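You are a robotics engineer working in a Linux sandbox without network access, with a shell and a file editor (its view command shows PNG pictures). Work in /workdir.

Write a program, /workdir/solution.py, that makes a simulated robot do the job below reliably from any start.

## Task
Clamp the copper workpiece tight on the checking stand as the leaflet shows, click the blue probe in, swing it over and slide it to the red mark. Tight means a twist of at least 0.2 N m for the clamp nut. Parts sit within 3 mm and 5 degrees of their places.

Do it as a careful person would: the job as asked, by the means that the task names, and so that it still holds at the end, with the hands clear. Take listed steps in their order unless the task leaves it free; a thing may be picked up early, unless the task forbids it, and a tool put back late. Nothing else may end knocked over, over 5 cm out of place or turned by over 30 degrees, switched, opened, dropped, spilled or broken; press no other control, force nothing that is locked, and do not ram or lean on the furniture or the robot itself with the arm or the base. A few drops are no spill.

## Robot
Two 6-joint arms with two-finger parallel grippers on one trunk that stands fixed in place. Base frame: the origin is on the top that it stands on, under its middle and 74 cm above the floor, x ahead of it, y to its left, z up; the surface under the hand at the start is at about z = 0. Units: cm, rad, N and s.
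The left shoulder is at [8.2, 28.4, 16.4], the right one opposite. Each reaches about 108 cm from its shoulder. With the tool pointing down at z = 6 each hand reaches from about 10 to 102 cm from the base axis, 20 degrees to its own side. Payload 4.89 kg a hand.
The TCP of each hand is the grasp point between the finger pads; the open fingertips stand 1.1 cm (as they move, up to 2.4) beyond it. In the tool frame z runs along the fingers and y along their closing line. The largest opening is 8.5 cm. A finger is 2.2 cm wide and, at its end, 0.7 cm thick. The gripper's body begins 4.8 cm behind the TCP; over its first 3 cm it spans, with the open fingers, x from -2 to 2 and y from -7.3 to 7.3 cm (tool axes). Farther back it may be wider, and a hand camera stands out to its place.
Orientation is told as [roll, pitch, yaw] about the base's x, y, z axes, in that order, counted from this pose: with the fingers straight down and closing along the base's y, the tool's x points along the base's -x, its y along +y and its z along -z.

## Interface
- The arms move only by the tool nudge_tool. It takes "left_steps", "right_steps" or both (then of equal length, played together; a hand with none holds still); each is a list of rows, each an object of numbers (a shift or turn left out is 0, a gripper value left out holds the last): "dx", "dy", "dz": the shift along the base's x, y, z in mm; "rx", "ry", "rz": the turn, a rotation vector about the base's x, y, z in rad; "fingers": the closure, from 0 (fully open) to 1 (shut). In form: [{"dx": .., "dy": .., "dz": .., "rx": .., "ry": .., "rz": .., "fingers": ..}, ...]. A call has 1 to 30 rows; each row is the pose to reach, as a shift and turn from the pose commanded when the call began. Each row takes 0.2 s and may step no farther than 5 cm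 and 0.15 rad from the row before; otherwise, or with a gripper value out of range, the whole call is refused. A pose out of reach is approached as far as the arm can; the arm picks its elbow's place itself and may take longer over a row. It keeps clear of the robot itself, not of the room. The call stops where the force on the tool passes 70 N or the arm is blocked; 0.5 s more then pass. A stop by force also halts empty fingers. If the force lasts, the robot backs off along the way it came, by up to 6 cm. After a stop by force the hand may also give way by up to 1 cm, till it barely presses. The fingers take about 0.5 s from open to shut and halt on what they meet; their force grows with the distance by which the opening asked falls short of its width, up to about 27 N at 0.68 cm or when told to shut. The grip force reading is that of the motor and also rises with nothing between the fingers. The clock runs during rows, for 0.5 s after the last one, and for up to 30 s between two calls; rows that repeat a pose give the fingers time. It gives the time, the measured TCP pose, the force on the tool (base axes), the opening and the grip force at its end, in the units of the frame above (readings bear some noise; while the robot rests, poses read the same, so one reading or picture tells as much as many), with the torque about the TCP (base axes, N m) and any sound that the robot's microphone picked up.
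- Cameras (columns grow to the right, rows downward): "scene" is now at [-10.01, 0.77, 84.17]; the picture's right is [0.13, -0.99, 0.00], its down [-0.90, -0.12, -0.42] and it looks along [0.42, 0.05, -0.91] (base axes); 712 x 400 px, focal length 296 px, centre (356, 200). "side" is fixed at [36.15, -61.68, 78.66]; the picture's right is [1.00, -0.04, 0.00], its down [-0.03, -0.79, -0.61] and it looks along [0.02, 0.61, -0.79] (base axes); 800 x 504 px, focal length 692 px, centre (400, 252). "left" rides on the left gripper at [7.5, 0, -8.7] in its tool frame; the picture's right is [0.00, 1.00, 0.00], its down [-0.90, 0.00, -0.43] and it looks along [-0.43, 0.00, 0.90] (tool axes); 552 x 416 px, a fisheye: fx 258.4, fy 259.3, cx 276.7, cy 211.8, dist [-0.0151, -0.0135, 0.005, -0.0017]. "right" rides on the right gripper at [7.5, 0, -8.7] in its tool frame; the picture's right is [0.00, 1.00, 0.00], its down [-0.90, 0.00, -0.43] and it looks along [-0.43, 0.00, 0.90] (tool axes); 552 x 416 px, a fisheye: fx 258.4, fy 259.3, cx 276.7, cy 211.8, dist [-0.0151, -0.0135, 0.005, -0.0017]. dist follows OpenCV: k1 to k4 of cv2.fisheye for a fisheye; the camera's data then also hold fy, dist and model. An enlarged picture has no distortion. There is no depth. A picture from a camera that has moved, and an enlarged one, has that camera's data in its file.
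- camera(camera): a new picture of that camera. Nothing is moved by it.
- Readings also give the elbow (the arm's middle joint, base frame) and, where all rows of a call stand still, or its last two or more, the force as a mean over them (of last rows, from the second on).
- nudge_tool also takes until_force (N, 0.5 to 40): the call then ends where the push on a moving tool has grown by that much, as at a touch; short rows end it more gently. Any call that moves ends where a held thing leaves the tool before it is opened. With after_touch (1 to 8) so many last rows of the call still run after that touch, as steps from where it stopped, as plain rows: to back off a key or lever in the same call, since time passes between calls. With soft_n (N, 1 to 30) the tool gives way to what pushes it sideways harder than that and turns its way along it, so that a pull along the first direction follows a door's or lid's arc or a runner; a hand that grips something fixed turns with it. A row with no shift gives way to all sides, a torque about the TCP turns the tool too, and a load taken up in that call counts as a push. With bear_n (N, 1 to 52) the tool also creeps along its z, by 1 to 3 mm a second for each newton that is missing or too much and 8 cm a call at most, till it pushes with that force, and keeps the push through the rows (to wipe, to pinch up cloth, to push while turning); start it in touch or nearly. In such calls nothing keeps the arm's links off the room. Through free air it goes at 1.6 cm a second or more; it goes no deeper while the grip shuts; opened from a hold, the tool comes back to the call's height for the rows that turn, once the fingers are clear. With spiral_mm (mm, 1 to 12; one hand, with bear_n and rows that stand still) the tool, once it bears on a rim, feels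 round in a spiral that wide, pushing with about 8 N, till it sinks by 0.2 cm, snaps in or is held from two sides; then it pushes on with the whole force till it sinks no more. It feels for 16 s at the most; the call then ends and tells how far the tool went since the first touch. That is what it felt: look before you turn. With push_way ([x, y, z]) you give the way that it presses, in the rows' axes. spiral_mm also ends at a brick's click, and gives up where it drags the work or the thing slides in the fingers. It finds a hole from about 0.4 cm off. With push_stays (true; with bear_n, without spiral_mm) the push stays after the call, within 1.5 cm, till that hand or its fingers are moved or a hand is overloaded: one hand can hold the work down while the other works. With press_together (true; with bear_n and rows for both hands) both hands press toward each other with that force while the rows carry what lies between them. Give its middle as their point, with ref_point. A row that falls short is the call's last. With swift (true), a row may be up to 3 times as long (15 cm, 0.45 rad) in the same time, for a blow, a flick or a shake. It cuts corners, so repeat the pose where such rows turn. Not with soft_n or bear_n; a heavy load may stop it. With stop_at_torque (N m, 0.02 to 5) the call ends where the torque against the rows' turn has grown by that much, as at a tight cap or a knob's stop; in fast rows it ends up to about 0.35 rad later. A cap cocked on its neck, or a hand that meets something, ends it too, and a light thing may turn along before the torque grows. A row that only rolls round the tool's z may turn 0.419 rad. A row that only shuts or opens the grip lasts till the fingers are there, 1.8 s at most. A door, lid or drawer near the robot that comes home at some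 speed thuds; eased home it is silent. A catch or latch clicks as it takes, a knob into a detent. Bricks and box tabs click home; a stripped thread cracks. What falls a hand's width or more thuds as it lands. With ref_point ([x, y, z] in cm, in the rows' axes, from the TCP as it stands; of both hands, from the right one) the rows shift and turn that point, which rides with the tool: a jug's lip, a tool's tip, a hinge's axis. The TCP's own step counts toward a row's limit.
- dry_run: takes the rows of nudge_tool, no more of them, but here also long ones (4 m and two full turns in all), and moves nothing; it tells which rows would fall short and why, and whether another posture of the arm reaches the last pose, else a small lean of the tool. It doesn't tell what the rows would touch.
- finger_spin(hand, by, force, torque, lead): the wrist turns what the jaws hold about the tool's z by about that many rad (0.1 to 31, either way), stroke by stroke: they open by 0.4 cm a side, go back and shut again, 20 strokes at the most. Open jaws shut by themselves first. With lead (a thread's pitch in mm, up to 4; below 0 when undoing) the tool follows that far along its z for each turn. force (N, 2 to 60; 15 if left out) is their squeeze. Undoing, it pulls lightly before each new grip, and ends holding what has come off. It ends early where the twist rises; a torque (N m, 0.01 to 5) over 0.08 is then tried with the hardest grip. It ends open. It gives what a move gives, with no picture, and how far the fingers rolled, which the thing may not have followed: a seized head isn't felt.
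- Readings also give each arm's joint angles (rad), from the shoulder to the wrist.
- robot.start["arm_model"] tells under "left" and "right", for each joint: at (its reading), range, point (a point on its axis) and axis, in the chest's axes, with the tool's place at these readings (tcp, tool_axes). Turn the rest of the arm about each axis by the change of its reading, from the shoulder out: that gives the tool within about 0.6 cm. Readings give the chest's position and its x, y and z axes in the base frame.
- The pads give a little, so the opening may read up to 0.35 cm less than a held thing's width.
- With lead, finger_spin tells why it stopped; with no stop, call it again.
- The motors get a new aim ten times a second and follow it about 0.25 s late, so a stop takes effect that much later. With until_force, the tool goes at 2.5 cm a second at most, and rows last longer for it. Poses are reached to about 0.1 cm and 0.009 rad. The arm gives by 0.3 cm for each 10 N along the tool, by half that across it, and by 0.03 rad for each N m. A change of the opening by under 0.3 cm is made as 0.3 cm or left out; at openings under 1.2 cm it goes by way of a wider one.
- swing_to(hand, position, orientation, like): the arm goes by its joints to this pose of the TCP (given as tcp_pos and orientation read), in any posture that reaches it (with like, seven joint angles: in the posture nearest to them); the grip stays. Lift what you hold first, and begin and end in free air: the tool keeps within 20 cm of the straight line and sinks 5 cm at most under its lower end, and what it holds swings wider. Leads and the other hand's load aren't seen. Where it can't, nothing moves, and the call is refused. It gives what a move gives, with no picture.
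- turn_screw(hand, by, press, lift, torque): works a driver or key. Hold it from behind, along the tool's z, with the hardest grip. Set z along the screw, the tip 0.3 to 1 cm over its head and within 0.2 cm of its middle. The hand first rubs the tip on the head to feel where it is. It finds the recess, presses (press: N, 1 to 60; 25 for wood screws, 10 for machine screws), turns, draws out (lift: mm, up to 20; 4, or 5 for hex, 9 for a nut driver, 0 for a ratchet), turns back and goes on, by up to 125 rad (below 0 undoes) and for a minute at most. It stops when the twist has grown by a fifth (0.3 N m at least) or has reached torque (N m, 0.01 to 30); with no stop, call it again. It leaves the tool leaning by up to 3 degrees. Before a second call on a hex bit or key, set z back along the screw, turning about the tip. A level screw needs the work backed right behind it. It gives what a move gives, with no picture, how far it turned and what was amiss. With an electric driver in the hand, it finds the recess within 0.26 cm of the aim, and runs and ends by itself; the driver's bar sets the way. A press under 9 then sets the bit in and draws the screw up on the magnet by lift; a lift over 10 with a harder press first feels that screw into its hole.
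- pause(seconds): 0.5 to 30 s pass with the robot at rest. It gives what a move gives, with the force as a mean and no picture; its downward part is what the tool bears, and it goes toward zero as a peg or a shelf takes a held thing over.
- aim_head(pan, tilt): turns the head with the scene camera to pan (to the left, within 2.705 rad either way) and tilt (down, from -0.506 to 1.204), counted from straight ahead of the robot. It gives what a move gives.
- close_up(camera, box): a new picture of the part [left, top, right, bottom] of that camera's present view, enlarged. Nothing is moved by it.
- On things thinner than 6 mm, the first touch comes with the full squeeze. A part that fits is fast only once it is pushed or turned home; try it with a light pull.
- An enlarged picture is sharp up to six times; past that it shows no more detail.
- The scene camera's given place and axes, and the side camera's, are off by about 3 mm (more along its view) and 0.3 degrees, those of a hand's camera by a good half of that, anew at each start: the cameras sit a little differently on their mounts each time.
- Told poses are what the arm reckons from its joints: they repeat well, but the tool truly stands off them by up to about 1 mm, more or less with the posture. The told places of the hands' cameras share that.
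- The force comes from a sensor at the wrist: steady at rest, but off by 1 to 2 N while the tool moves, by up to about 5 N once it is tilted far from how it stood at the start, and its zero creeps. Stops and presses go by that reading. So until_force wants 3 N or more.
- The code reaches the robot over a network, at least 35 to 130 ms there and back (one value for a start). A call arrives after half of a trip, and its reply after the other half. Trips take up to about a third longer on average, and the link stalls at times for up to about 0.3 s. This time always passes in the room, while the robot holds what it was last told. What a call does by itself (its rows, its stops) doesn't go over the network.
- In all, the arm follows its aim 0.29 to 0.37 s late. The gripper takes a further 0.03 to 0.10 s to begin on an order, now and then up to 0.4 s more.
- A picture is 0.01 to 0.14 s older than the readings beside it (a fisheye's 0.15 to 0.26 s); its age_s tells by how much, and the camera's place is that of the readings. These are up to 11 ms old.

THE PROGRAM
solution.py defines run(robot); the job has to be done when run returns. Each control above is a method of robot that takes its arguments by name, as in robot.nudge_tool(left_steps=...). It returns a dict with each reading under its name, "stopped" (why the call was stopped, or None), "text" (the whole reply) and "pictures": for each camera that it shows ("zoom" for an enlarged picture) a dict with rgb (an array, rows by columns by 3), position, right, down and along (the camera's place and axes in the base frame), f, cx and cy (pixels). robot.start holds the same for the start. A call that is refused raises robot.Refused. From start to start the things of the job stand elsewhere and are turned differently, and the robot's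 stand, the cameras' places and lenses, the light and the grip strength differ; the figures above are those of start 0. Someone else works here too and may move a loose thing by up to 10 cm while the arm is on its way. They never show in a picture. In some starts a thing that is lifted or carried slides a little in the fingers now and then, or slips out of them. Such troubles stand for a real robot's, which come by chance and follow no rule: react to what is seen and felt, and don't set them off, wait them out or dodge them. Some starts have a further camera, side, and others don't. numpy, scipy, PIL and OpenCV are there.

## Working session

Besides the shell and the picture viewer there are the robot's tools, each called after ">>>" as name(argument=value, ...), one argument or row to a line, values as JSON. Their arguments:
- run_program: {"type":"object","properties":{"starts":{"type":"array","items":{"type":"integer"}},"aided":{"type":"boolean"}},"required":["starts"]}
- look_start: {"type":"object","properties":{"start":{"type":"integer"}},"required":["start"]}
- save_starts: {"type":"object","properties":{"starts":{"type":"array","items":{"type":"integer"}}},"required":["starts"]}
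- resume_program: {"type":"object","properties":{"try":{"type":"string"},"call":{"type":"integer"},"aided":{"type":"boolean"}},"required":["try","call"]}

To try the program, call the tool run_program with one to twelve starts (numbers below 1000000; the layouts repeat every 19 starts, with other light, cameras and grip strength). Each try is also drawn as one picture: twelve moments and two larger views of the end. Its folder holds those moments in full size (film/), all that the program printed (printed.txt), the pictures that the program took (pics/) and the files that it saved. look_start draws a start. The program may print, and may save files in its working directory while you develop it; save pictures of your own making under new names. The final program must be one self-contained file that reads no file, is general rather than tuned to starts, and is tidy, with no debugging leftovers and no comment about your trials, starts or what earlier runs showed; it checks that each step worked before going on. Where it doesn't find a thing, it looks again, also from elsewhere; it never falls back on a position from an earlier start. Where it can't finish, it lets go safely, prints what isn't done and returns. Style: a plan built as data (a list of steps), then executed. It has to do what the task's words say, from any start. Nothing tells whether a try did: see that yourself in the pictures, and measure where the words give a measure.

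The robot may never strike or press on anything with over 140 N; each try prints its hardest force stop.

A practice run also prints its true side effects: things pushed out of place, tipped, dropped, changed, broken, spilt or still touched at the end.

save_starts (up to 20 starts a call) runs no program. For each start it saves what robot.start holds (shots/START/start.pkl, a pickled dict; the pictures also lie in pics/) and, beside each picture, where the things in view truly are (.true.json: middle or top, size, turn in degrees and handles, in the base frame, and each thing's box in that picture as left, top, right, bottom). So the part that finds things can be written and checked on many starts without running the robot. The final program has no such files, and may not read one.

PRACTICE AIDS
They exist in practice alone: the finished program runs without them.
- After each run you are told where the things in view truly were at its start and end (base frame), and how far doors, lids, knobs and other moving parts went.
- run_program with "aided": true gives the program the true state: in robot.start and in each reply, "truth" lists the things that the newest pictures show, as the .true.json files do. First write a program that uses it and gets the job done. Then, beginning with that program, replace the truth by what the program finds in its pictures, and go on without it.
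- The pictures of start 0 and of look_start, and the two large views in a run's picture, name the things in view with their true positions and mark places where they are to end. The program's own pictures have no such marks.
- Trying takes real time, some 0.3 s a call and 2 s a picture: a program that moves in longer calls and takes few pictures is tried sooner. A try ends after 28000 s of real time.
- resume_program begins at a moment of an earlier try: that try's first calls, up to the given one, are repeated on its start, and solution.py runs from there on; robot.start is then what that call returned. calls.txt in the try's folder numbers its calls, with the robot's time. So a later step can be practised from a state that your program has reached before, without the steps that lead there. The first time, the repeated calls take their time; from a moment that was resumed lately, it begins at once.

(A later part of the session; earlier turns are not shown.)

```bash
cd /workdir; wc -l src/*.py; cat src/10_geometry.py src/20_vision.py src/25_room.py
```

```text
   89 src/10_geometry.py
  210 src/20_vision.py
   72 src/25_room.py
  159 src/30_things.py
  139 src/40_search.py
  152 src/45_bench.py
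  248 src/50_hand.py
  323 src/60_worker.py
  324 src/70_job.py
   45 src/90_plan.py
   45 src/95_dev.py
 1806 total
import re
from dataclasses import dataclass
from functools import cached_property
from itertools import chain

import cv2
import numpy as np
from scipy.optimize import least_squares
from scipy.spatial.transform import Rotation

UP = np.array([0.0, 0.0, 1.0])
QUARTER = np.pi / 2


# ---------------------------------------------------------------- geometry
# A pose is [x, y, z, yaw, pitch]: cm in the base frame, a turn about the
# vertical, then a lean about the turned y axis (a hand's closing line).

def pose_of(position, yaw=0.0, pitch=0.0):
    return np.array([*position, yaw, pitch], float)


def axes_of(pose):
    """The rotation matrix of a pose, or of each in an array of poses."""
    pose = np.asarray(pose, float)
    cy, sy = np.cos(pose[..., 3]), np.sin(pose[..., 3])
    cp, sp = np.cos(pose[..., 4]), np.sin(pose[..., 4])
    cells = [cy * cp, -sy, cy * sp, sy * cp, cy, sy * sp, -sp, 0 * sp, cp]
    return np.stack(cells, -1).reshape(pose.shape[:-1] + (3, 3))


def point_on(pose, local):
    """Points given in a pose's own axes, in the base frame."""
    return pose[:3] + np.asarray(local, float) @ axes_of(pose).T


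def shifted(pose, shift):
    """The pose, or each in an array of poses, shifted along the base's axes."""
    return np.concatenate([pose[..., :3] + shift, pose[..., 3:]], -1)


def moved(pose, local):
    """The pose shifted along its own axes."""
    return shifted(pose, axes_of(pose) @ local)


def backed(pose, distance):
    return moved(pose, (0, 0, distance))


def at_height(pose, z):
    return pose_of((*pose[:2], z), *pose[3:])


def subdivided(path, step, turn):
    """Poses along a path, at most that far apart, resting once at each corner."""
    poses = []
    for start, end in zip(path, path[1:]):
        change = end - start
        count = max(np.linalg.norm(change[:3]) / step, np.hypot(*change[3:]) / turn)
        poses += list(np.linspace(start, end, int(count) + 2))
    return np.array(poses[1:])


def unit(vectors):
    return vectors / (np.linalg.norm(vectors, axis=-1, keepdims=True) + 1e-9)


def wrapped(angle, period=2 * np.pi):
    return (angle + period / 2) % period - period / 2


def grid(pose, **offsets):
    """All poses made by adding these offsets (x, y, z, yaw, pitch) to one."""
    ranges = [offsets.get(k, [0.0]) for k in ("x", "y", "z", "yaw", "pitch")]
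    return pose + np.stack(np.meshgrid(*ranges, indexing="ij"), -1).reshape(-1, 5)


def with_yaws(places, yaws, pitch=0.0):
    poses = np.zeros((len(places), len(yaws), 5))
    poses[..., :3], poses[..., 3], poses[..., 4] = places[:, None], yaws, pitch
    return poses.reshape(-1, 5)


def around(reach, step):
    count = int(round(reach / step))
    return np.arange(-count, count + 1) * step


# ------------------------------------------------------------------ vision
# A thing is found by laying its outline over the edges in a picture. An
# outline is an array of samples, each a point, the edge's direction there
# and a normal that has to face the camera for the edge to show.

def ring(radius, z, centre=(0, 0), facing=(0, 1), count=16):
    """A level circle; facing is its normal as (outward, upward)."""
    angle = (np.arange(count) + 0.5) * 2 * np.pi / count
    out = np.stack([np.cos(angle), np.sin(angle), 0 * angle], 1)
    return np.stack([radius * out + [*centre, z], np.cross(UP, out),
                     facing[0] * out + facing[1] * UP], 1)


def line(start, end, facing=(0, 0, 1), count=8):
    start, end = np.array(start, float), np.array(end, float)
    points = start + np.outer((np.arange(count) + 0.5) / count, end - start)
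    return np.stack(np.broadcast_arrays(points, unit(end - start), facing), 1)


def flanks(radius, low, high, count=8):
    """The two silhouette lines of a cylinder."""
    return np.vstack([line((0, y, low), (0, y, high), (1, 0, 0), count)
                      for y in (-radius, radius)])


def shading(radius, low, high, count=10):
    """Lines of light and shade along a cylinder, which show when it is seen from the side."""
    return np.vstack([line((radius * np.cos(a), radius * np.sin(a), low),
                           (radius * np.cos(a), radius * np.sin(a), high), (1, 0, -1), count)
                      for a in (-0.64, -0.2, 0.2, 0.64)])


def rectangle(x0, x1, y0, y1, z, corner=0.5, count=8):
    """A level rectangle without its rounded corners."""
    return np.vstack(
        [line((x, y0 + corner, z), (x, y1 - corner, z), count=count) for x in (x0, x1)]
        + [line((x0 + corner, y, z), (x1 - corner, y, z), count=count) for y in (y0, y1)])


class Outline:
    def __init__(self, *edges, turned=False):
        """A turned body looks alike from all round: its x axis faces the eye."""
        self.samples = np.vstack(edges)
        self.turned = turned

    def above(self, z):
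        """The outline of a thing that is hidden up to that level."""
        return Outline(self.samples[self.samples[:, 0, 2] > z], turned=self.turned)

    def mirrored(self, z):
        """The outline's mirror image about that level."""
        return Outline(self.samples * [1, 1, -1] + np.outer((2 * z, 0, 0), UP), turned=self.turned)

    def placed(self, poses, eye):
        """Points, directions and visibility for each of the poses."""
        axes = axes_of(poses)
        if self.turned:
            side = unit(np.cross(axes[..., 2], eye - poses[:, :3]))
            axes = np.stack([np.cross(side, axes[..., 2]), side, axes[..., 2]], -1)
        moved = self.samples.reshape(-1, 3) @ axes.transpose(0, 2, 1)
        points = moved[:, 0::3] + poses[:, None, :3]
        shown = np.einsum("nmk,nmk->nm", moved[:, 2::3], eye - points) > 0
        return points, moved[:, 1::3], shown


class View:
    """An undistorted picture with its camera and its edges."""

    def __init__(self, picture, mount=np.zeros(6)):
        self.picture = picture
        self.rgb = np.asarray(picture["rgb"], np.float32)
        self.focal = picture["f"]
        self.centre = np.array([picture["cx"], picture["cy"]])
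        self.fields = {}
        self.correct(mount)

    def correct(self, mount):
        """Allow for the shift and turn of the camera on its mount."""
        self.mount = mount  #DEV
        told = np.array([self.picture[k] for k in ("right", "down", "along")])
        self.eye = self.picture["position"] + mount[:3] @ told
        self.axes = Rotation.from_rotvec(mount[3:]).as_matrix() @ told

    def project(self, points):
        local = (points - self.eye) @ self.axes.T
        return self.centre + self.focal * local[..., :2] / np.maximum(local[..., 2:], 0.1)

    def on_level(self, pixels, z):
        """Where the rays through these pixels meet the level z."""
        rays = self.axes[2] + (pixels - self.centre) / self.focal @ self.axes[:2]
        return self.eye + rays * (z - self.eye[2]) / rays[..., 2:]

    def pixels_per_cm(self, point):
        return self.focal / ((point - self.eye) @ self.axes[2])

    def sample(self, image, pixels):
        """The image's values at these pixels, zero outside it."""
        flat = pixels.reshape(-1, 2).astype(np.float32)
        maps = np.pad(flat, ((0, 256 - len(flat) % 256), (0, 0))).reshape(-1, 256, 2)
        values = cv2.remap(image, maps, None, cv2.INTER_LINEAR).reshape((-1,) + image.shape[2:])
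        return values[:len(flat)].reshape(pixels.shape[:-1] + image.shape[2:])

    @cached_property
    def colours(self):
        """A mask for each kind of colour, judged against the grey of the table."""
        rgb = cv2.blur(self.rgb, (3, 3)) + 1
        light = rgb.mean(2)
        tint = rgb / light[..., None]
        tint /= np.median(tint[np.ptp(tint, axis=2) < 0.3], axis=0)
        warm = tint[..., 0] - tint[..., 2]
        green = tint[..., 1] - (tint[..., 0] + tint[..., 2]) / 2
        light = light / np.median(light)
        lit, glare = light > 0.25, (rgb[..., 0] > 240) & (warm > 0.1)
        masks = {
            "copper": glare | lit & (warm > 0.65) & (green < -0.03) & (green > -0.35),
            "wood": lit & (warm > 0.3) & (warm < 0.85) & (green > -0.02),
            "red": (warm > 0.6) & (green < -0.45),
            "yellow": lit & (warm > 0.7) & (green > 0.1),
            "blue": warm < -0.85,
            "slate": lit & (warm < -0.1) & (warm > -0.42),
            "black": light < 0.52,
            "steel": (light > 0.35) & (abs(warm) < 0.25),
        }
        return {name: mask.astype(np.float32) for name, mask in masks.items()}

    def uncovered(self, solids):
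        """A mask of the picture without the silhouettes of these solids."""
        mask = np.ones(self.rgb.shape[:2], np.float32)
        for solid in solids:
            corners = solid.corners()
            if ((corners - self.eye) @ self.axes[2]).max() > 3:
                pixels = np.clip(self.project(corners), -20000, 20000).astype(np.int32)
                cv2.fillConvexPoly(mask, cv2.convexHull(pixels), 0)
        return mask

    def edges(self, blur):
        """Per pixel, the edge's doubled direction; weak edges count fully."""
        blur = round(max(blur, 0.8), 1)
        if blur not in self.fields:
            mix = np.array([[1, 1, 1], [0.7, 0, -0.7], [-0.4, 0.8, -0.4]], np.float32)
            smooth = cv2.GaussianBlur(self.rgb @ mix.T / 3, (0, 0), blur)
            gy, gx = np.gradient(smooth, axis=(0, 1))
            energy = (gx * gx + gy * gy).sum(2)
            noise = 3 * np.median(energy) + (0.3 / blur) ** 2
            level = cv2.GaussianBlur(energy, (0, 0), 1.5 * blur) + 0.25 * energy + noise
            field = np.dstack([(gx * gx - gy * gy).sum(2), 2 * (gx * gy).sum(2)])
            self.fields[blur] = (field / level[..., None]).astype(np.float32)
        return self.fields[blur]

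    def trace(self, outline, poses):
        """Pixels, normals in the picture and visibility of an outline."""
        points, directions, shown = outline.placed(poses, self.eye)
        pixels = self.project(points)
        along = unit(self.project(points + 0.01 * directions) - pixels)
        return pixels, along[..., ::-1] * [1, -1], shown

    def agreement(self, pixels, normals, blur):
        field = self.sample(self.edges(blur), pixels)
        nx, ny = normals[..., 0], normals[..., 1]
        return field[..., 0] * (nx * nx - ny * ny) + field[..., 1] * 2 * nx * ny

    def score(self, outline, poses, grain):
        """How well each pose fits, about 0 to 1, for edges blurred by grain cm."""
        poses = np.atleast_2d(poses)
        blur = grain * self.pixels_per_cm(poses[:, :3].mean(0))
        scores = []
        for first in range(0, len(poses), 2000):
            pixels, normals, shown = self.trace(outline, poses[first:first + 2000])
            total = (self.agreement(pixels, normals, blur) * shown).sum(1)
            scores.append(total / np.maximum(shown.sum(1), 1))
        return np.concatenate(scores)

    def snap(self, outline, pose, grain):
        """For each sample of the outline, the nearest edge across it."""
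        blur = max(grain * self.pixels_per_cm(pose[:3]), 0.8)
        pixels, normals, shown = (a[0] for a in self.trace(outline, pose[None]))
        steps = np.linspace(-3, 3, 49)
        across = pixels[:, None] + normals[:, None] * steps[:, None] * blur
        profile = self.agreement(across, normals[:, None], blur)
        peak = (profile * np.exp(-steps ** 2 / 10)).argmax(1)
        near = np.maximum(profile, 0) ** 2 * (abs(steps - steps[peak, None]) < 1.1)
        offset = near @ steps / (near.sum(1) + 1e-6) * blur
        weight = np.clip(profile[np.arange(len(peak)), peak], 0, 1) * shown / blur
        return pixels + normals * offset[:, None], normals * weight[:, None]


def fit(sightings, start, spread, grains):
    """Adjust values till the outlines lie on their edges.

    sightings(values) lists (view, outline, pose); spread is how far each
    value may plausibly be off, zero for one that is known.
    """
    start, spread = np.array(start, float), np.array(spread, float)

    def misfit(free, targets):
        rests = [free]
        for (view, outline, pose), (edge, pull) in zip(sightings(start + free * spread), targets):
            pixels = view.project(outline.placed(pose[None], view.eye)[0][0])
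            gap = 2 * ((pixels - edge) * pull).sum(1)
            rests.append(np.sign(gap) * np.sqrt(np.log1p(gap ** 2)))
        return np.concatenate(rests)

    free = np.zeros(len(start))
    for grain in grains:
        targets = [view.snap(outline, pose, grain)
                   for view, outline, pose in sightings(start + free * spread)]
        free = least_squares(misfit, free, args=(targets,), method="lm", max_nfev=200).x
    return start + free * spread


# --------------------------------------------------------------- clearance
# Obstacles are solids; a hand is a set of balls, each [x, y, z, radius].

OPEN = 8.52


@dataclass(eq=False)
class Solid:
    """A box in its pose's axes, widened all round by a radius."""
    pose: np.ndarray
    half: tuple
    radius: float = 0.0

    def distance(self, points):
        past = abs((points - self.pose[:3]) @ axes_of(self.pose)) - self.half
        flat = (np.linalg.norm(np.maximum(past[..., :2], 0), axis=-1)
                + np.minimum(past[..., :2].max(-1), 0) - self.radius)
        upright = past[..., 2]
        return (np.hypot(np.maximum(flat, 0), np.maximum(upright, 0))
                + np.minimum(np.maximum(flat, upright), 0))

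    def top(self):
        return self.corners()[:, 2].max()

    def is_under(self, points):
        """Whether each point is over this (level) solid."""
        return self.distance(points * [1, 1, 0] + self.pose[2] * UP) < 0

    def corners(self):
        angle = (np.arange(24) + 0.5) * np.pi / 6
        out = np.stack([np.cos(angle), np.sin(angle), np.arange(24) - 11.5], 1)
        return point_on(self.pose, np.sign(out) * self.half + self.radius * out * [1, 1, 0])


def block(frame, xs, ys, zs, radius=0.0):
    spans = np.array([xs, ys, zs], float)
    return Solid(moved(frame, spans.mean(1)), np.ptp(spans, axis=1) / 2, radius)


def post(frame, centre, radius, low, high):
    return block(frame, centre[:1] * 2, centre[1:] * 2, (low, high), radius)


def gaps(balls, solids):
    """For each set of balls, its least distance from each of the solids."""
    return np.stack([(solid.distance(balls[..., :3]) - balls[..., 3]).min(-1)
                     for solid in solids], -1)


def sight_lines(eyes, point):
    """For each of the eyes, points (as balls) along its way to a point."""
    centres = point + np.arange(1.5, 16, 0.7)[:, None] * unit(eyes - point)[:, None]
    return np.pad(centres, ((0, 0), (0, 0), (0, 1)))


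def finger_reach(width):
    """How far the fingertips stand beyond the TCP at this opening."""
    return np.interp(width, (0, 1.24, 2.56, 4.24, 5.9, OPEN), (2.41, 2.44, 2.38, 2.23, 1.91, 1.1))


def gripper_balls(width):
    """The gripper and its camera in the hand's axes, z toward the wrist."""
    tip, inner = -finger_reach(width), width / 2
    finger = [(x, inner + 0.38, tip + z, 0.42) for x in (-0.72, 0, 0.72) for z in (0.42, 1.2, 2)]
    finger += [(x, inner + 0.7, tip + 3, 0.7) for x in (-0.5, 0.5)]
    finger += [(x, inner + 0.7, tip + 4.7, 0.9) for x in (-1.1, 1.1)]
    finger += [(0, inner + 1.7, tip + 4.8, 1.4), (0, inner / 2 + 3, 5.2, 1.7),
               (0, 5.1, 7.5, 1.8), (0, 1.6, 5.4, 2.0), (0, 2, 8, 2.6)]
    body = [(0, 0, 11, 4.3), (0, 0, 15, 4.2), (0, 0, 19, 4.5), (-4.5, 0, 13, 2), (-7.6, 0, 9.8, 2.8)]
    return np.vstack([finger, np.multiply(finger, [1, -1, 1, 1]), body])
```

```bash
cd /workdir; cat src/30_things.py src/40_search.py
```

```text
# -------------------------------------------------------------- the things
# Shapes in cm, each in its own axes. Loose parts have their middle at zero.

SIDE, BEVEL, DOWN, FOOT = (1, 0), (1, 1), (0, -1), (1, -1.5)
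LAPS = around(2 * np.pi, 2 * np.pi)
ANY_YAW = around(4.0, 0.2)
LEANS = (0, -0.2, 0.2, -0.35, 0.35, -0.55, 0.55, 0.8)
SLANTS = (1.0, 0.8, -0.55, -0.4)


def lies(pitch):
    return abs(np.sin(pitch)) > 0.5


@dataclass(eq=False)
class Part:
    name: str
    outline: Outline
    colour: str
    half: tuple     # half its length, width and height
    rests: tuple    # (height of its middle, pitch) in which it can rest
    tips: float     # the fingertips' level on it, from its middle
    match: float    # the least score of its outline that is believed
    grain: float = 0.08
    two_ended: bool = False
    perch: float = 0.0  # the height of its middle on its wooden block, if it has one
    play: tuple = (0.8, 0.05)   # how far off the fingers' middle and how askew it may be held
    detail: Outline = None      # what shows of it in the fingers, if that is more

    def has_heading(self, pose):
        return not self.outline.turned or lies(pose[4])

    def is_sure(self, score):
        return score > self.match + 0.15

    def spans(self, pose, grips):
        """The part's width between the fingers at each grip: across it, or from end to end."""
        by_ends = self.has_heading(pose) & (abs(np.sin(grips[..., 3] - pose[3])) > 0.7)
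        return 2 * np.where(by_ends, self.half[2], self.half[1])

    def grips(self, pose, floor):
        """The poses of a hand that grip the part, if that rests so on this floor.

        A part that is not upright is taken at a slant, so that the hand can tip it
        a quarter turn and set it down again; or else straight from above.
        A short one that lies close to something may be taken by its ends.
        """
        turns = [0, np.pi] if self.has_heading(pose) else [0]
        if pose[4]:
            one_way = self.has_heading(pose) and not self.two_ended
            aside = max(self.tips + 0.25, 1.7 - self.half[2]) if lies(pose[4]) else 0.4
            ways = [(turn, lean, aside * np.sign(lean)) for turn in turns for lean in (0, *SLANTS)
                    if not (one_way and lean * np.cos(turn) < 0)]
            if lies(pose[4]) and max(self.half) < 3:
                ways += [(turn + QUARTER, 0, aside) for turn in turns for aside in around(0.9, 0.3)]
            level = max(pose[2] - 1.2, floor + 0.1)
        else:
            ways = [(turn, lean, 0) for turn in turns for lean in (LEANS if self.half[2] < 3 else [0])]
            level = max(pose[2] + self.tips, floor + 0.1)
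        yaws = pose[3] + LAPS if self.has_heading(pose) else ANY_YAW
        grips = np.array([(pose[0] + aside * np.cos(yaw + turn), pose[1] + aside * np.sin(yaw + turn),
                           level + 1.1 * (np.cos(lean) + abs(np.sin(lean))), yaw + turn, lean)
                          for turn, lean, aside in ways for yaw in yaws])
        reaches = finger_reach(self.spans(pose, grips)) - 1.1
        return shifted(grips, reaches[:, None] * axes_of(grips)[..., 2])

    def solids(self, pose):
        length, width, height = self.half
        if self.outline.turned:
            return [post(pose, (0, 0), width, -height, height)]
        return [block(pose, (-length, length), (-width, width), (-height, 0.4)),
                post(pose, BOSS, 1.4, 0, height)]


BOSS = (2.2, 0)
PIN = Part("pin", Outline(
    ring(0.38, 1.5, facing=BEVEL), ring(0.5, 1.33, facing=BEVEL), flanks(0.5, -1.3, 1.3),
    shading(0.5, -1.3, 1.3), ring(0.5, -1.35, facing=SIDE, count=24), ring(0.38, -1.5, facing=FOOT),
    turned=True),
    "steel", (0.5, 0.5, 1.5), ((1.5, 0), (0.5, QUARTER)), tips=0.35, match=0.42, two_ended=True)
PAST_PIN = [Outline(flanks(0.5, *span, 6), shading(0.5, *span, 4), turned=True)
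            for span in ((2.5, 4.5), (-4.5, -2.5))]
BOSS_RINGS = Outline(ring(1.39, 0.8, BOSS), ring(0.52, 0.8, BOSS))
WORKPIECE_FACE = Outline(rectangle(-5.68, 5.68, -2.19, 2.19, 0.4), ring(0.64, 0.4, (4.8, 0)),
                         ring(0.64, 0.4, (-4.8, 0)), ring(0.57, 0.4, (-1.6, 0)))
WORKPIECE = Part(
    "workpiece", Outline(WORKPIECE_FACE.samples, BOSS_RINGS.samples, WORKPIECE_FACE.mirrored(-0.2).samples),
    "copper", (5.7, 2.2, 0.8), ((0.8, 0), (5.7, QUARTER), (0.75, 3.2)), tips=-0.5, match=0.42, grain=0.16)
WASHER = Part("washer", Outline(
    ring(1.28, 0.15, count=32), ring(0.46, 0.15), ring(1.3, -0.15, facing=SIDE), turned=True),
    "steel", (1.3, 1.3, 0.2), ((0.2, 0),), tips=-0.22, match=0.6, perch=2.1)
NUT = Part("nut", Outline(
    ring(1.27, 0.75, count=24), ring(1.27, 0.75, facing=SIDE), ring(0.46, 0.75), flanks(1.28, -0.3, 0.7, 3),
    ring(1.27, -0.28, facing=SIDE, count=24), ring(1.27, -0.28, facing=DOWN),
    ring(0.8, -0.75, facing=FOOT, count=24), ring(0.46, -0.75, facing=DOWN), turned=True),
    "black", (1.3, 1.3, 0.75), ((0.75, 0), (1.3, QUARTER), (0.75, np.pi)),
    tips=-0.45, match=0.45, play=(0.15, 0.05))
PROBE = Part("probe", Outline(
    ring(0.62, 5.8), ring(1.15, 5.15, facing=BEVEL, count=24), flanks(1.15, -0.7, 4.65),
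    ring(1.15, -0.8, facing=SIDE, count=24), turned=True),
    "blue", (1.15, 1.15, 6.0), ((1.15, QUARTER),), tips=2.9, match=0.55, perch=6.6, play=(6.0, QUARTER),
    detail=Outline(
        ring(0.43, 6.05), ring(0.62, 5.53, facing=SIDE), ring(0.99, 5.53), flanks(1.15, -0.4, 4.65),
        *(ring(1.15, z, facing=SIDE, count=24) for z in (5.24, -0.55)),
        *(ring(1.15, z, facing=(1, -0.3)) for z in (0.68, 1.18, 1.68)),
        flanks(0.6, -4.4, -2.6, 4), ring(0.6, -4.5, facing=SIDE, count=32), turned=True))

# The stand's zero is on the table, under the middle of its blue plate.
PLATE_TOP = 2.0
HOLES = ((-8.25, -5.3), (-8.25, 4.3))
STUD = (-8.25, 1.1)
THREAD_LEAD = 1.25  # mm
PIVOT = (1.77, -4.92)
BOLTS = ((-3.48, -7.51), (-3.48, 7.23), (3.58, 7.23))
STAND = Outline(
    rectangle(-11.7, -4.77, -8.5, 8.46, PLATE_TOP, 0.8, 10),
    rectangle(-4.77, 4.75, -8.5, 8.46, PLATE_TOP, 0.8, 10)[10:],
    *(ring(0.54, 1.92, hole) for hole in HOLES),
    *(ring(0.57, 2.22, bolt, count=12) for bolt in BOLTS),
    ring(1.1, 9.7, PIVOT), ring(0.34, 4.3, STUD, count=12))


def stand_solids(pose):
    return [block(pose, (-11.2, 4.25), (-8, 8), (0, PLATE_TOP), 0.5),
            post(pose, PIVOT, 2.0, 0, 9.7), post(pose, STUD, 0.45, 0, 4.3),
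            *(post(pose, bolt, 0.6, 0, 2.25) for bolt in BOLTS)]


# The swing arm's zero is under the pivot; swung home it has the stand's yaw.
# The slide's zero is the arm's, shifted outward by its travel.
KNOB = (-13.5, 0)
KNOB_TOP = 11.2
SOCKET = (-7.2, 2.2)
SOCKET_TOP = 8.8
SCALE_TOP = 8.0
SWING_ARM = Outline(
    ring(1.1, 9.7), ring(0.7, KNOB_TOP, KNOB), line((-5.2, -2.44, SCALE_TOP), (-14, -2.44, SCALE_TOP)),
    *(line((-2, y, 8.45), (-12.5, y, 8.45), count=12) for y in (-0.79, 0.79)))
SLIDE = Outline(ring(0.63, SOCKET_TOP, SOCKET), ring(1.19, SOCKET_TOP, SOCKET, count=24),
                rectangle(-8.45, -5.95, -1.1, 1.1, SOCKET_TOP, 0.2, 4)[:12])


def swing_solids(arm, slide):
    return [block(arm, (-14.3, 0), (-2.5, 0.8), (7, 8.45)), post(arm, KNOB, 0.7, 8, KNOB_TOP),
            block(slide, (-8.45, -5.95), (-1.2, 1.2), (6.8, SOCKET_TOP)),
            post(slide, SOCKET, 1.2, 6.8, SOCKET_TOP)]


# The leaflet's zero is the middle of its foot; it leans back from there.
LEAFLET_LEAN = 0.495
LEAFLET = Outline(
    line((0, -21, 0), (0, 21, 0), count=40),
    *(line((0, y, 0), (8.6, y, 15.9), count=16) for y in (-21, 21)))


def leaflet_solid(pose):
    return block(pose_of(pose[:3], pose[3], LEAFLET_LEAN), (-0.2, 12), (-21, 21), (-1, 30.5), 0.4)


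# ------------------------------------------------------------------ search

AREA = np.array([[3.0, -38.0], [68.0, 44.0]])   # the table's part that is searched
OVERVIEW = AREA + [[-1, -7], [12, 7]]


def level_grid(area, z, step):
    xs, ys = (np.arange(low, high, step) for low, high in area.T)
    return np.stack(np.broadcast_arrays(xs[:, None], ys[None], z), -1)


def area_round(point, reach):
    return point[:2] + np.array([[-reach], [reach]])


def seeds(view, colour, area, z, step, radius):
    """Places at the level z around which the picture mostly has that colour."""
    places = level_grid(area, z, step)
    share = view.sample(view.colours[colour], view.project(places))
    share = cv2.blur(share, (max(1, int(2 * radius / step)),) * 2)
    return places[share > 0.6]


def among_edges(view, places, reach, grain):
    """Those of the places around which the picture has many edges."""
    scale = view.pixels_per_cm(places.mean(0))
    density = cv2.blur(np.linalg.norm(view.edges(grain * scale), axis=2), (int(2 * reach * scale) | 1,) * 2)
    return places[view.sample(density, view.project(places)) > 0.31]


def best_apart(poses, scores, apart, count):
    """The best (score, pose) pairs, none nearer to a better one than that."""
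    found = []
    while len(poses) and len(found) < count:
        best = scores.argmax()
        found.append((scores[best], poses[best]))
        keep = np.linalg.norm(poses[:, :2] - poses[best, :2], axis=1) > apart
        poses, scores = poses[keep], scores[keep]
    return found


def best_of(found):
    return max(found, key=lambda pair: pair[0], default=(0.0, None))


def polished(view, outline, pose, spread, grain):
    """The pose fitted ever more finely, with its score."""
    pose = fit(lambda p: [(view, outline, p)], pose, spread, (grain, 0.7 * grain, 0.5 * grain))
    return view.score(outline, pose, 0.5 * grain)[0], pose


def find_fixture(view, outline, places, yaws, grain):
    """The best (score, pose) of a big thing standing on the table."""
    poses = with_yaws(places.reshape(-1, 3) * [1, 1, 0], yaws)
    rough = best_apart(poses, view.score(outline, poses, grain), 1.0, 5) if len(poses) else []
    return best_of(polished(view, outline, pose, [1, 1, 0, 0.1, 0], grain) for _, pose in rough)


def misgiving(view, part, pose, solids, black):
    """What speaks against a match: a less usual rest, or signs of something else.

    The nut's underside and a lying pin have faint edges, so a match counts for more.
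    """
    def blackness(radius):
        return view.sample(black, view.project(pose[:3] + ring(radius, 0)[:, 0])).mean()

    doubt = (-0.04 if part is PIN else 0.09) * lies(pose[4])
    if part is NUT:
        doubt += 0.3 * blackness(2.7) + 0.4 * max(0.6 - blackness(0.8), 0)
        doubt -= 0.13 * (axes_of(pose)[:, 2] @ (view.eye - pose[:3]) < 0)
    if part is WORKPIECE and pose[4]:
        doubt += 0.12 + 0.5 * max(view.score(BOSS_RINGS.mirrored(0), pose, 0.16)[0], 0)
    if part is PIN:
        core = view.project(point_on(pose, np.outer((0, 1.5), UP)))
        doubt += 0.3 * blackness(1.9) + 0.3 * (1 - view.sample(view.colours["steel"], core).min())
        doubt += 0.15 * sum(max(view.score(edges, pose, 0.08)[0], 0) for edges in PAST_PIN)
        doubt += np.clip(0.8 - min(solid.distance(pose[:3]) for solid in solids), 0, 0.3)
    return doubt


def find_part(view, part, floor, z, pitch, area, solids):
    """Likely (score, pose) pairs of a part over a floor, with its middle at the level z.

    Places at which the picture shows one of the solids are passed over.
    """
    outline, grain, step = part.outline, part.grain, 3 * part.grain
    places = seeds(view, part.colour, area, z, step, 0.8 * part.half[1])
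    places = places[floor.is_under(places)]
    if len(places) and part.colour in ("steel", "black"):
        places = among_edges(view, places, 1.3 * part.half[1], grain)
    ends = places[:, None] + np.outer((-0.9, 1.0), UP) * part.half[1 if lies(pitch) else 2]
    uncovered = view.uncovered(solids)
    places = places[view.sample(uncovered, view.project(ends)).any(1)]
    if not len(places):
        return []
    turn, headings = 0, [[0.0]]
    if part.has_heading(pose_of(places[0], 0, pitch)):
        turn = 1.3 * step / max(part.half)
        headings = [around(QUARTER, turn) + way for way in (0, np.pi)][:2 - part.two_ended]
    blur, count = (1.3 * grain, 40) if part is PIN else (1.8 * grain, 20)
    found = []
    for poses in (with_yaws(places, yaws, pitch) for yaws in headings):
        for _, pose in best_apart(poses, view.score(outline, poses, blur), 0.8, count):
            near = grid(pose, x=around(5 * grain, grain), y=around(5 * grain, grain),
                        yaw=np.unique([-turn / 2, 0, turn / 2]))
            found += best_apart(near, view.score(outline, near, grain), 0, 1)
    black = view.colours["black"] * uncovered
    found.sort(key=lambda pair: misgiving(view, part, pair[1], solids, black) - pair[0])
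    fitted = [polished(view, outline, pose, [0.15, 0.15, 0, turn / 3, 0], grain) for _, pose in found[:6]]
    return [(score - misgiving(view, part, pose, solids, black), pose) for score, pose in fitted]


def find_slide(view, arm):
    """The (score, frame) of the slide on the arm, while its socket is empty."""
    frames = np.array([moved(arm, (-travel, 0, 0)) for travel in np.arange(-0.3, 4.6, 0.1)])
    frame = frames[view.score(SLIDE, frames, 0.1).argmax()]
    return polished(view, SLIDE, frame, [0.05, 0.05, 0, 0, 0], 0.08)


def place_on_scale(view, arm, colour):
    """How far out along the arm's scale a colour shows, or None."""
    pixels = np.argwhere(view.colours[colour])[:, ::-1]
    along, across, _ = ((view.on_level(pixels, SCALE_TOP) - arm[:3]) @ axes_of(arm)).T
    places = -along[(along > -13) & (along < -5) & (across > -2.3) & (across < -1.0)]
    return np.median(places) if len(places) > 10 else None


def find_wood(view):
    """The level rectangles, as (pose, half sizes), that wooden blocks stand on."""
    step, wood = 0.2, view.colours["wood"]
    seen = [view.sample(wood, view.project(level_grid(AREA, z, step))) > 0.5 for z in (0, 1)]
    blobs = cv2.findContours((seen[0] & seen[1]).astype(np.uint8), cv2.RETR_EXTERNAL,
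                             cv2.CHAIN_APPROX_SIMPLE)[0]
    boxes = [cv2.minAreaRect(blob[..., ::-1].copy()) for blob in blobs]
    return [(pose_of((*(AREA[0] + step * np.array(middle)), 0), np.radians(angle)),
             step * (np.array(size) + 1) / 2)
            for middle, size, angle in boxes if min(size) * step > 2.2]
```

```bash
cd /workdir; cat src/45_bench.py src/50_hand.py
```

```text
# --------------------------------------------------------------- the bench

ORIGIN = pose_of((0, 0, 0))
TABLE = block(ORIGIN, (-30, 150), (-150, 150), (-5, 0))
TRUNK = [post(ORIGIN, (0, 0), 5.6, 0, 7), block(ORIGIN, (-13, 7.5), (-2.9, 2.9), (7, 9.6)),
         block(ORIGIN, (-13, 1.5), (-2.5, 2.5), (7, 30)),
         *(post(ORIGIN, (6, y), 12.5, 0, 5) for y in (-42, 42))]


class Bench:
    """What is known of the things on the table."""

    def __init__(self):
        self.stand = self.leaflet = None
        self.swing = self.travel = 0.0
        self.wood, self.holder = [], []
        self.fitted = []    # (part, pose) of what has been put in place
        self.loose = {}     # for each part still needed, its likely (score, pose) pairs
        self.wanted = [WORKPIECE, PROBE, NUT, WASHER, PIN, PIN]
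        self.lost_at = None     # where the part in hand was last known to be
        self.doubted = []   # (part, pose) where a closer look showed nothing
        self.blocked = []   # grips on the way to which the fingers met something

    def arm_frame(self, swing=None):
        pivot = moved(self.stand, (*PIVOT, 0))
        return pose_of(pivot[:3], pivot[3] + (self.swing if swing is None else swing))

    def slide_frame(self):
        return moved(self.arm_frame(), (-self.travel, 0, 0))

    def fixtures(self):
        return [*TRUNK, *stand_solids(self.stand), leaflet_solid(self.leaflet),
                *swing_solids(self.arm_frame(), self.slide_frame())]

    def bounds(self):
        """The table, its ends that are not searched, and the wall behind the leaflet."""
        return [TABLE, *(block(ORIGIN, (20, 150), ys, (0, 10)) for ys in ((-150, -41), (50, 150))),
                block(ORIGIN, (self.leaflet[0] + 19, 150), (-150, 150), (0, 150))]

    def parts(self, but_kind=None):
        """The (part, pose) of everything fitted, and of the likeliest loose parts."""
        return self.fitted + [(part, pose) for part, found in self.loose.items() if part is not but_kind
                              for score, pose in found[:self.wanted.count(part)] if score > part.match]

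    def solids(self, but=None):
        """Everything that a hand has to keep clear of, but the part at that pose."""
        kept = [solid for part, pose in self.parts() for solid in part.solids(pose)
                if but is None or np.linalg.norm(pose[:3] - but[:3]) > 0.95]
        return self.bounds() + self.fixtures() + self.wood + self.holder + kept

    def find_fixtures(self, view):
        """Look for the stand and the leaflet; tells whether both show."""
        plate = seeds(view, "slate", AREA, PLATE_TOP, 0.6, 3.5)
        score, stand = find_fixture(view, STAND, plate, around(np.pi, 0.07), 0.35)
        if score < 0.5:
            return False
        behind = level_grid(stand[:2] + np.array([[-2, -25], [26, 25]]), 0, 0.7)
        score, self.leaflet = find_fixture(view, LEAFLET, behind, around(0.35, 0.035), 0.5)
        self.stand = pose_of(stand[:3], wrapped(stand[3]))
        return score > 0.6

    def find_swing_arm(self, view):
        """The (score, frame) of the swing arm."""
        frames = np.array([self.arm_frame(angle) for angle in np.arange(-0.1, 1.6, 0.01)])
        frame = frames[view.score(SWING_ARM, frames, 0.15).argmax()]
        return polished(view, SWING_ARM, frame, [0.1, 0.1, 0, 0.03, 0], 0.12)

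    def rank(self, part, found):
        """Keep those of these places of a part that are worth a closer look, the best first."""
        def doubt(pose):
            return 0.3 * sum(other is part and np.linalg.norm(pose[:2] - where[:2]) < 1.0
                             for other, where in self.doubted)

        scores = np.array([score - doubt(pose) for score, pose in found])
        ranked = best_apart(np.array([pose for _, pose in found]), scores, 1.5, 5)
        self.loose[part] = [(score, pose) for score, pose in ranked if score > part.match - 0.14]

    def floors(self, part):
        """The level tops on which a part may come to lie."""
        slabs = [other.solids(pose)[0] for other, pose in self.parts(part) if other is WORKPIECE]
        return [TABLE, stand_solids(self.stand)[0], *self.wood, *slabs]

    def floor_under(self, part, pose):
        return max(floor.top() for floor in self.floors(part)
                   if floor is TABLE or floor.is_under(pose[:3]) and floor.top() < pose[2])

    def stances(self, part, floors):
        """The ways (floor, height of its middle, pitch) in which a part may rest, likeliest first."""
        perches = [(wood, part.perch, 0) for wood in self.wood if part.perch]
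        return [perches] + [[(floor, floor.top() + z, pitch) for floor in floors] for z, pitch in part.rests]

    def search(self, part, views, stances, area=AREA):
        """Likely (score, pose) pairs of a part that rests in one of these ways."""
        solids = self.fixtures() + self.wood
        solids += [solid for other, pose in self.parts(part) for solid in other.solids(pose)]
        return [pair for view in views for floor, z, pitch in stances
                for pair in find_part(view, part, floor, z, pitch, area,
                                      [solid for solid in solids if solid.top() > floor.top() + 0.1])]

    def search_all(self, part, view, area):
        """Likely (score, pose) pairs of a part, however it rests."""
        return self.search(part, [view], sum(self.stances(part, self.floors(part)), []), area)

    def find_loose(self, overview, tiles):
        """Look for everything that is not in place yet."""
        self.loose = {}
        self.wood = [Solid(pose, (*half, 1.6)) for pose, half in find_wood(overview)]
        for part in dict.fromkeys(self.wanted):
            found = []
            for stances in self.stances(part, [TABLE]):
                found += self.search(part, [overview] if part is WORKPIECE else tiles, stances)
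                self.rank(part, found)
                if sum(part.is_sure(score) for score, _ in self.loose[part]) >= self.wanted.count(part):
                    break
        for part, pose in self.parts():
            if part is PROBE and not pose[4] and part in self.wanted:
                self.holder = [post(at_height(pose, 0), (0, 0), 3.2, 0, 4.6)]
            for wood in self.wood:
                if part is WASHER and wood.is_under(pose[:3]):
                    wood.half = (*wood.half[:2], 1.1)

    def replace(self, part, old, new):
        """Note that a loose part is no longer at one pose, or is now at another."""
        kept = [(score, pose) for score, pose in self.loose.get(part, [])
                if old is None or np.linalg.norm(pose[:2] - old[:2]) > 1.5]
        self.loose[part] = kept if new is None else [(1.0, new)] + kept

    def note_fitted(self, part, pose):
        self.fitted.append((part, pose))
        self.wanted.remove(part)

    def place_of(self, part):
        return next(pose for other, pose in self.fitted if other is part)

    def set_swing(self, swing, travel):
        """Note the arm's angle and the slide's travel; a fitted probe rides along."""
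        self.swing, self.travel = swing, travel
        for part, pose in self.fitted:
            if part is PROBE:
                pose[:2] = point_on(self.slide_frame(), (*SOCKET, 0))[:2]

    def follow_socket(self, place):
        """Note the arm's angle and the slide's travel that bring the socket to this place."""
        x, y, _ = (place[:3] - self.arm_frame(0)[:3]) @ axes_of(self.stand)
        out = np.sqrt(x ** 2 + y ** 2 - SOCKET[1] ** 2)
        self.set_swing(wrapped(np.arctan2(y, x) - np.arctan2(SOCKET[1], -out)), out + SOCKET[0])

    def doubt(self, part, pose):
        self.doubted.append((part, pose))
        self.replace(part, pose, None)


# ---------------------------------------------------------------- the hands

class Trouble(Exception):
    """Something that the job needs could not be done."""


@dataclass
class Hold:
    """A part between the fingers, with its pose in the hand's axes.

    The flat pads leave that pose no yaw but none or half a turn.
    """
    part: Part
    local: np.ndarray
    span: float

    @classmethod
    def between(cls, hand_pose, part, pose):
        flip = np.pi * (part.has_heading(pose) and np.cos(pose[3] - hand_pose[3]) < 0)
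        offset = (pose[:3] - hand_pose[:3]) @ axes_of(hand_pose) * [1, 0, 1]
        lean = pose[4] - np.cos(flip) * hand_pose[4]
        local = pose_of(offset, flip, wrapped(lean, np.pi * (2 - part.two_ended)))
        return cls(part, local, part.spans(pose, hand_pose))

    def is_straight(self):
        """Whether the part stands well enough along the fingers to be fitted."""
        return (abs(self.local[[0, 4]]) < self.part.play).all()

    def pivoted(self, pitch):
        """The part's pose, if it has turned to that pitch about the spot where it is pinched."""
        pinch, flip = -1.7 * UP, self.local[3]
        turned = pose_of(pinch, 0, (pitch - self.local[4]) * np.cos(flip))
        return pose_of(point_on(turned, self.local[:3] - pinch), flip, pitch)

    def seen_in(self, view, hand_pose):
        """The part's pose in the fingers as a view shows it: it may have sunk, or even turned."""
        outline = self.part.detail or self.part.outline

        def best(trials, grain, toll):
            strays = np.linalg.norm((trials - self.pivoted(trials[0, 4]))[:, :3], axis=1)
            return best_of(zip(view.score(outline, carried(hand_pose, trials), grain) - toll * strays, trials))

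        def fitted(start, spread, toll):
            local = fit(lambda v: [(view, outline, carried(hand_pose, v))], start, spread, (0.07, 0.05, 0.03))
            return best(local[None], 0.03, toll)

        drops = np.outer(np.arange(0, 1.5, 0.06), -UP @ axes_of(hand_pose))
        _, start = best(self.local + np.pad(drops, ((0, 0), (0, 2))), 0.06, 0)
        score, sunk = fitted(start, [0.05, 0.05, 0.15, 0, 0.005], 0)
        trials = [best(grid(self.pivoted(pitch), x=around(1, 0.1), z=around(1.2, 0.1)), 0.06, 0.16)
                  for pitch in self.local[4] + around(0.6, 0.03)]
        trials.sort(key=lambda pair: -pair[0])
        rival, askew = best_of(fitted(start, [0.3, 0.05, 0.3, 0, 0.1], 0.16) for _, start in trials[:8])
        differs = np.linalg.norm((askew - sunk) * [0.4, 0, 0.4, 0, max(self.part.half)]) > 0.2
        log("hold", self.part.name, self.local, "sunk", score, sunk - self.local, "askew", rival, askew - self.local, differs)  #DEV
        return (askew if differs and rival > 1.18 * score else sunk) * [1, 0, 1, 1, 1]

    def hand_poses(self, seat):
        """The poses of the hand that hold the part in that seat."""
        flip, lean = self.local[3:]
        yaws = seat[3] - flip + (ANY_YAW if self.part.outline.turned else LAPS)
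        if self.part.outline.turned:
            seat = pose_of(seat[:3], seat[3], np.copysign(seat[4], lean))
        poses = with_yaws(seat[None, :3], yaws, np.cos(flip) * wrapped(seat[4] - lean))
        return moved(poses, -self.local[:3])

    def hand_pose(self, seat, yaw):
        """That one of them which is turned most nearly to this yaw."""
        poses = self.hand_poses(seat)
        return poses[abs(poses[:, 3] - yaw).argmin()]

    def balls(self):
        spans = [np.linspace(-half, half, int(half) + 2) for half in self.part.half]
        points = np.stack(np.meshgrid(*spans), -1).reshape(-1, 3)
        return np.pad(point_on(self.local, points), ((0, 0), (0, 1)))


def carried(hand_pose, local):
    """The pose of a held part in the base frame, or of each in an array of them."""
    angles = local[..., 3:] + hand_pose[3:] * np.cos(local[..., 3:4] * [0, 1])
    return np.concatenate([point_on(hand_pose, local[..., :3]), angles], -1)


class Hand:
    """One arm with its gripper and camera."""

    CAMERA = np.array([-7.5, 0, 8.7])
    CAMERA_AXES = np.array([[0, 1, 0], [0.903, 0, 0.43], [0.43, 0, -0.903]])
    GIVE = np.array([0.015, 0.015, 0.03])   # cm for each newton

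    def __init__(self, robot, name, sounds):
        self.robot, self.name, self.sounds = robot, name, sounds
        self.side = 1 if name == "left" else -1
        self.lens = robot.start["pictures"][name]
        self.base = np.add(robot.start["arm_model"][name]["point"][0], robot.start["chest position"])
        self.mount = np.zeros(6)
        self.stand = None   # the stand's pose as this hand sees it
        self.hold = None
        self.way_out = UP   # the direction from which it has come to its place
        self.way_back = []  # its last route, reversed
        self.read(robot.start)

    def read(self, reply):
        def reading(key):
            return np.array(reply[f"{self.name}_{key}"])

        self.stopped, self.text = reply["stopped"], reply["text"]
        self.sounds += re.findall(r"\w+", " ".join(re.findall(r"heard: (.*)", self.text)))
        self.force, self.width = reading("contact_force"), float(reading("grip_width"))
        self.axes = Rotation.from_euler("xyz", reading("orientation")).as_matrix()
        joints = reading("joint angles")
        wound = self.side * (joints[6] - joints[0])
        yaw = wound + wrapped(np.arctan2(-self.axes[0, 1], self.axes[1, 1]) - wound)
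        self.pose = pose_of(reading("tcp_pos"), yaw, np.arctan2(-self.axes[2, 0], self.axes[2, 2]))

    def heading(self, poses):
        """The direction in which the arm points when the hand is at these poses."""
        out = poses[:, :3] + 24.2 * axes_of(poses)[..., 2] - self.base
        aside = np.arcsin(np.minimum(13.4 / np.hypot(out[:, 0], out[:, 1]), 1))
        return np.arctan2(out[:, 1], out[:, 0]) + self.side * aside

    def balls(self, poses, width, loaded=False):
        """The gripper, the three wrist joints and maybe the load at each pose."""
        local = gripper_balls(width)
        if loaded and self.hold:
            local = np.vstack([local, self.hold.balls()])
        axes, heading = axes_of(poses), self.heading(poses)
        across = np.stack([-np.sin(heading), np.cos(heading), 0 * heading], 1)
        third = poses[:, :3] + 24.2 * axes[..., 2]
        second = third - 10 * unit(np.cross(across, axes[..., 2]))
        wrist = np.stack([third, second, second + self.side * 12.7 * across], 1)
        centres = np.hstack([poses[:, None, :3] + local[:, :3] @ axes.transpose(0, 2, 1), wrist])
        radii = np.broadcast_to([*local[:, 3], 6.5, 6.5, 6.5], centres.shape[:2])
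        return np.dstack([centres, radii])

    def rows_to(self, poses):
        turns = Rotation.from_matrix(axes_of(poses) @ self.axes.T).as_rotvec()
        long_way = turns[:, 2] * (poses[:, 3] - self.pose[3]) < -0.5
        turns[long_way] -= 2 * np.pi * unit(turns[long_way])
        return [dict(zip(("dx", "dy", "dz", "rx", "ry", "rz"), row.tolist()))
                for row in np.hstack([10 * (poses[:, :3] - self.pose[:3]), turns])]

    def nudge(self, rows, **options):
        self.read(self.robot.nudge_tool(**{self.name + "_steps": rows}, **options))

    def dry_run(self, path):
        rows = self.rows_to(subdivided([self.pose, *path], 40, 1.2))
        return self.robot.dry_run(**{self.name + "_steps": rows})["text"]

    def can_follow(self, path):
        return "every row is in reach" in self.dry_run(path)

    def may_reach(self, pose):
        return "no clear posture" not in self.dry_run([pose])

    def follow(self, path, step=None, **options):
        """Move through these poses; tells whether the hand got to the end."""
        step = step or (2.5 if self.hold else 4.0)
        return self.play(subdivided([self.pose, *path], step, 0.032 * max(step, 2)), **options)

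    def play(self, poses, **options):
        for first in range(0, len(poses), 20):
            leg = poses[first:first + 20]
            self.nudge(self.rows_to(leg), **options)
            miss = abs(self.pose - leg[-1])
            if self.stopped or miss[:3].max() > 0.6 or miss[3:].max() > 0.05:
                return False
        return True

    def settle(self, pose):
        """Go to a pose nearby, in free air, and get there exactly."""
        for _ in range(4):
            miss = abs(self.pose - pose)
            if miss[:3].max() < 0.025 and miss[3:].max() < 0.003:
                break
            self.follow([pose], 1.0, until_force=15)
            if self.stopped:
                raise Trouble(f"the {self.name} hand has met something")

    def feel(self, pose, force=4.0, step=0.3):
        """Move gently toward a pose, stopping at a touch; tells how far it fell short."""
        self.follow([pose], step, until_force=force)
        return np.linalg.norm(self.pose[:3] - pose[:3])

    def press(self, force, **options):
        self.nudge([{}] * 8, bear_n=force, push_way=[0, 0, -1], **options)

    def ease(self, free_force):
        """Give way to whatever pushes harder than it did in free air."""
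        for _ in range(3):
            push = self.force - free_force
            if np.linalg.norm(push) < 2.5:
                break
            self.follow([shifted(self.pose, push * self.GIVE)])

    def open_to(self, width):
        self.nudge([{"fingers": float(np.clip(1 - width / OPEN, 0, 1))}])

    def shut(self):
        self.open_to(0)
        self.wait()

    def spin(self, angle, squeeze, torque):
        """Screw on what is between the fingers; tells the twist that stopped it, if any."""
        self.read(self.robot.finger_spin(hand=self.name, by=angle, force=squeeze, torque=torque,
                                         lead=THREAD_LEAD))
        log("spin text", [l for l in self.text.split("\n") if not l.startswith(("left", "right", "chest", "clock", "head"))])  #DEV
        slipped = re.search(r"at about ([\d.]+) N m", self.text)
        return float(slipped[1]) if slipped else torque * ("rose to the torque" in self.text)

    def spans(self, width):
        return abs(self.width - width) < 0.45

    def check_grip(self):
        if not self.spans(self.hold.span):
            raise Trouble(f"the {self.hold.part.name} has slipped in the fingers")

    def wait(self):
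        self.read(self.robot.pause(seconds=0.5))

    def look(self, point, radius):
        """An enlarged picture of what lies within that radius of a point."""
        self.wait()
        lens = self.lens
        ray = self.CAMERA_AXES @ ((point - self.pose[:3]) @ self.axes - self.CAMERA)
        angle = np.arctan2(np.hypot(*ray[:2]), ray[2])
        bent = angle * np.polyval([*lens["dist"][::-1], 1], angle ** 2)
        middle = np.array([lens["cx"], lens["cy"]]) + lens["f"] * bent * unit(ray[:2])
        reach = lens["f"] * np.arctan(radius / np.linalg.norm(ray))
        return enlarged(self.robot, self.name, lens, middle - reach, middle + reach, self.mount)


def enlarged(robot, camera, picture, low, high, mount):
    """A new view of the part of a camera's picture between two corners."""
    size = np.array(np.shape(picture["rgb"])[1::-1])
    box = np.concatenate([np.clip(low, 0, size - 20), np.clip(high, 20, size)]).astype(int)
    return View(robot.close_up(camera=camera, box=box.tolist())["pictures"]["zoom"], mount)


def head_views(robot, mount, areas):
    """An enlarged picture of each of these areas of the table, from the head."""
    robot.aim_head(pan=0.0, tilt=1.1)
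    robot.pause(seconds=0.5)
    whole = View(robot.camera(camera="scene")["pictures"]["scene"])
    corners = [whole.project(np.array([(x, y, 1) for x in area[:, 0] for y in area[:, 1]])) for area in areas]
    return [enlarged(robot, "scene", whole.picture, box.min(0), box.max(0), mount) for box in corners]
```

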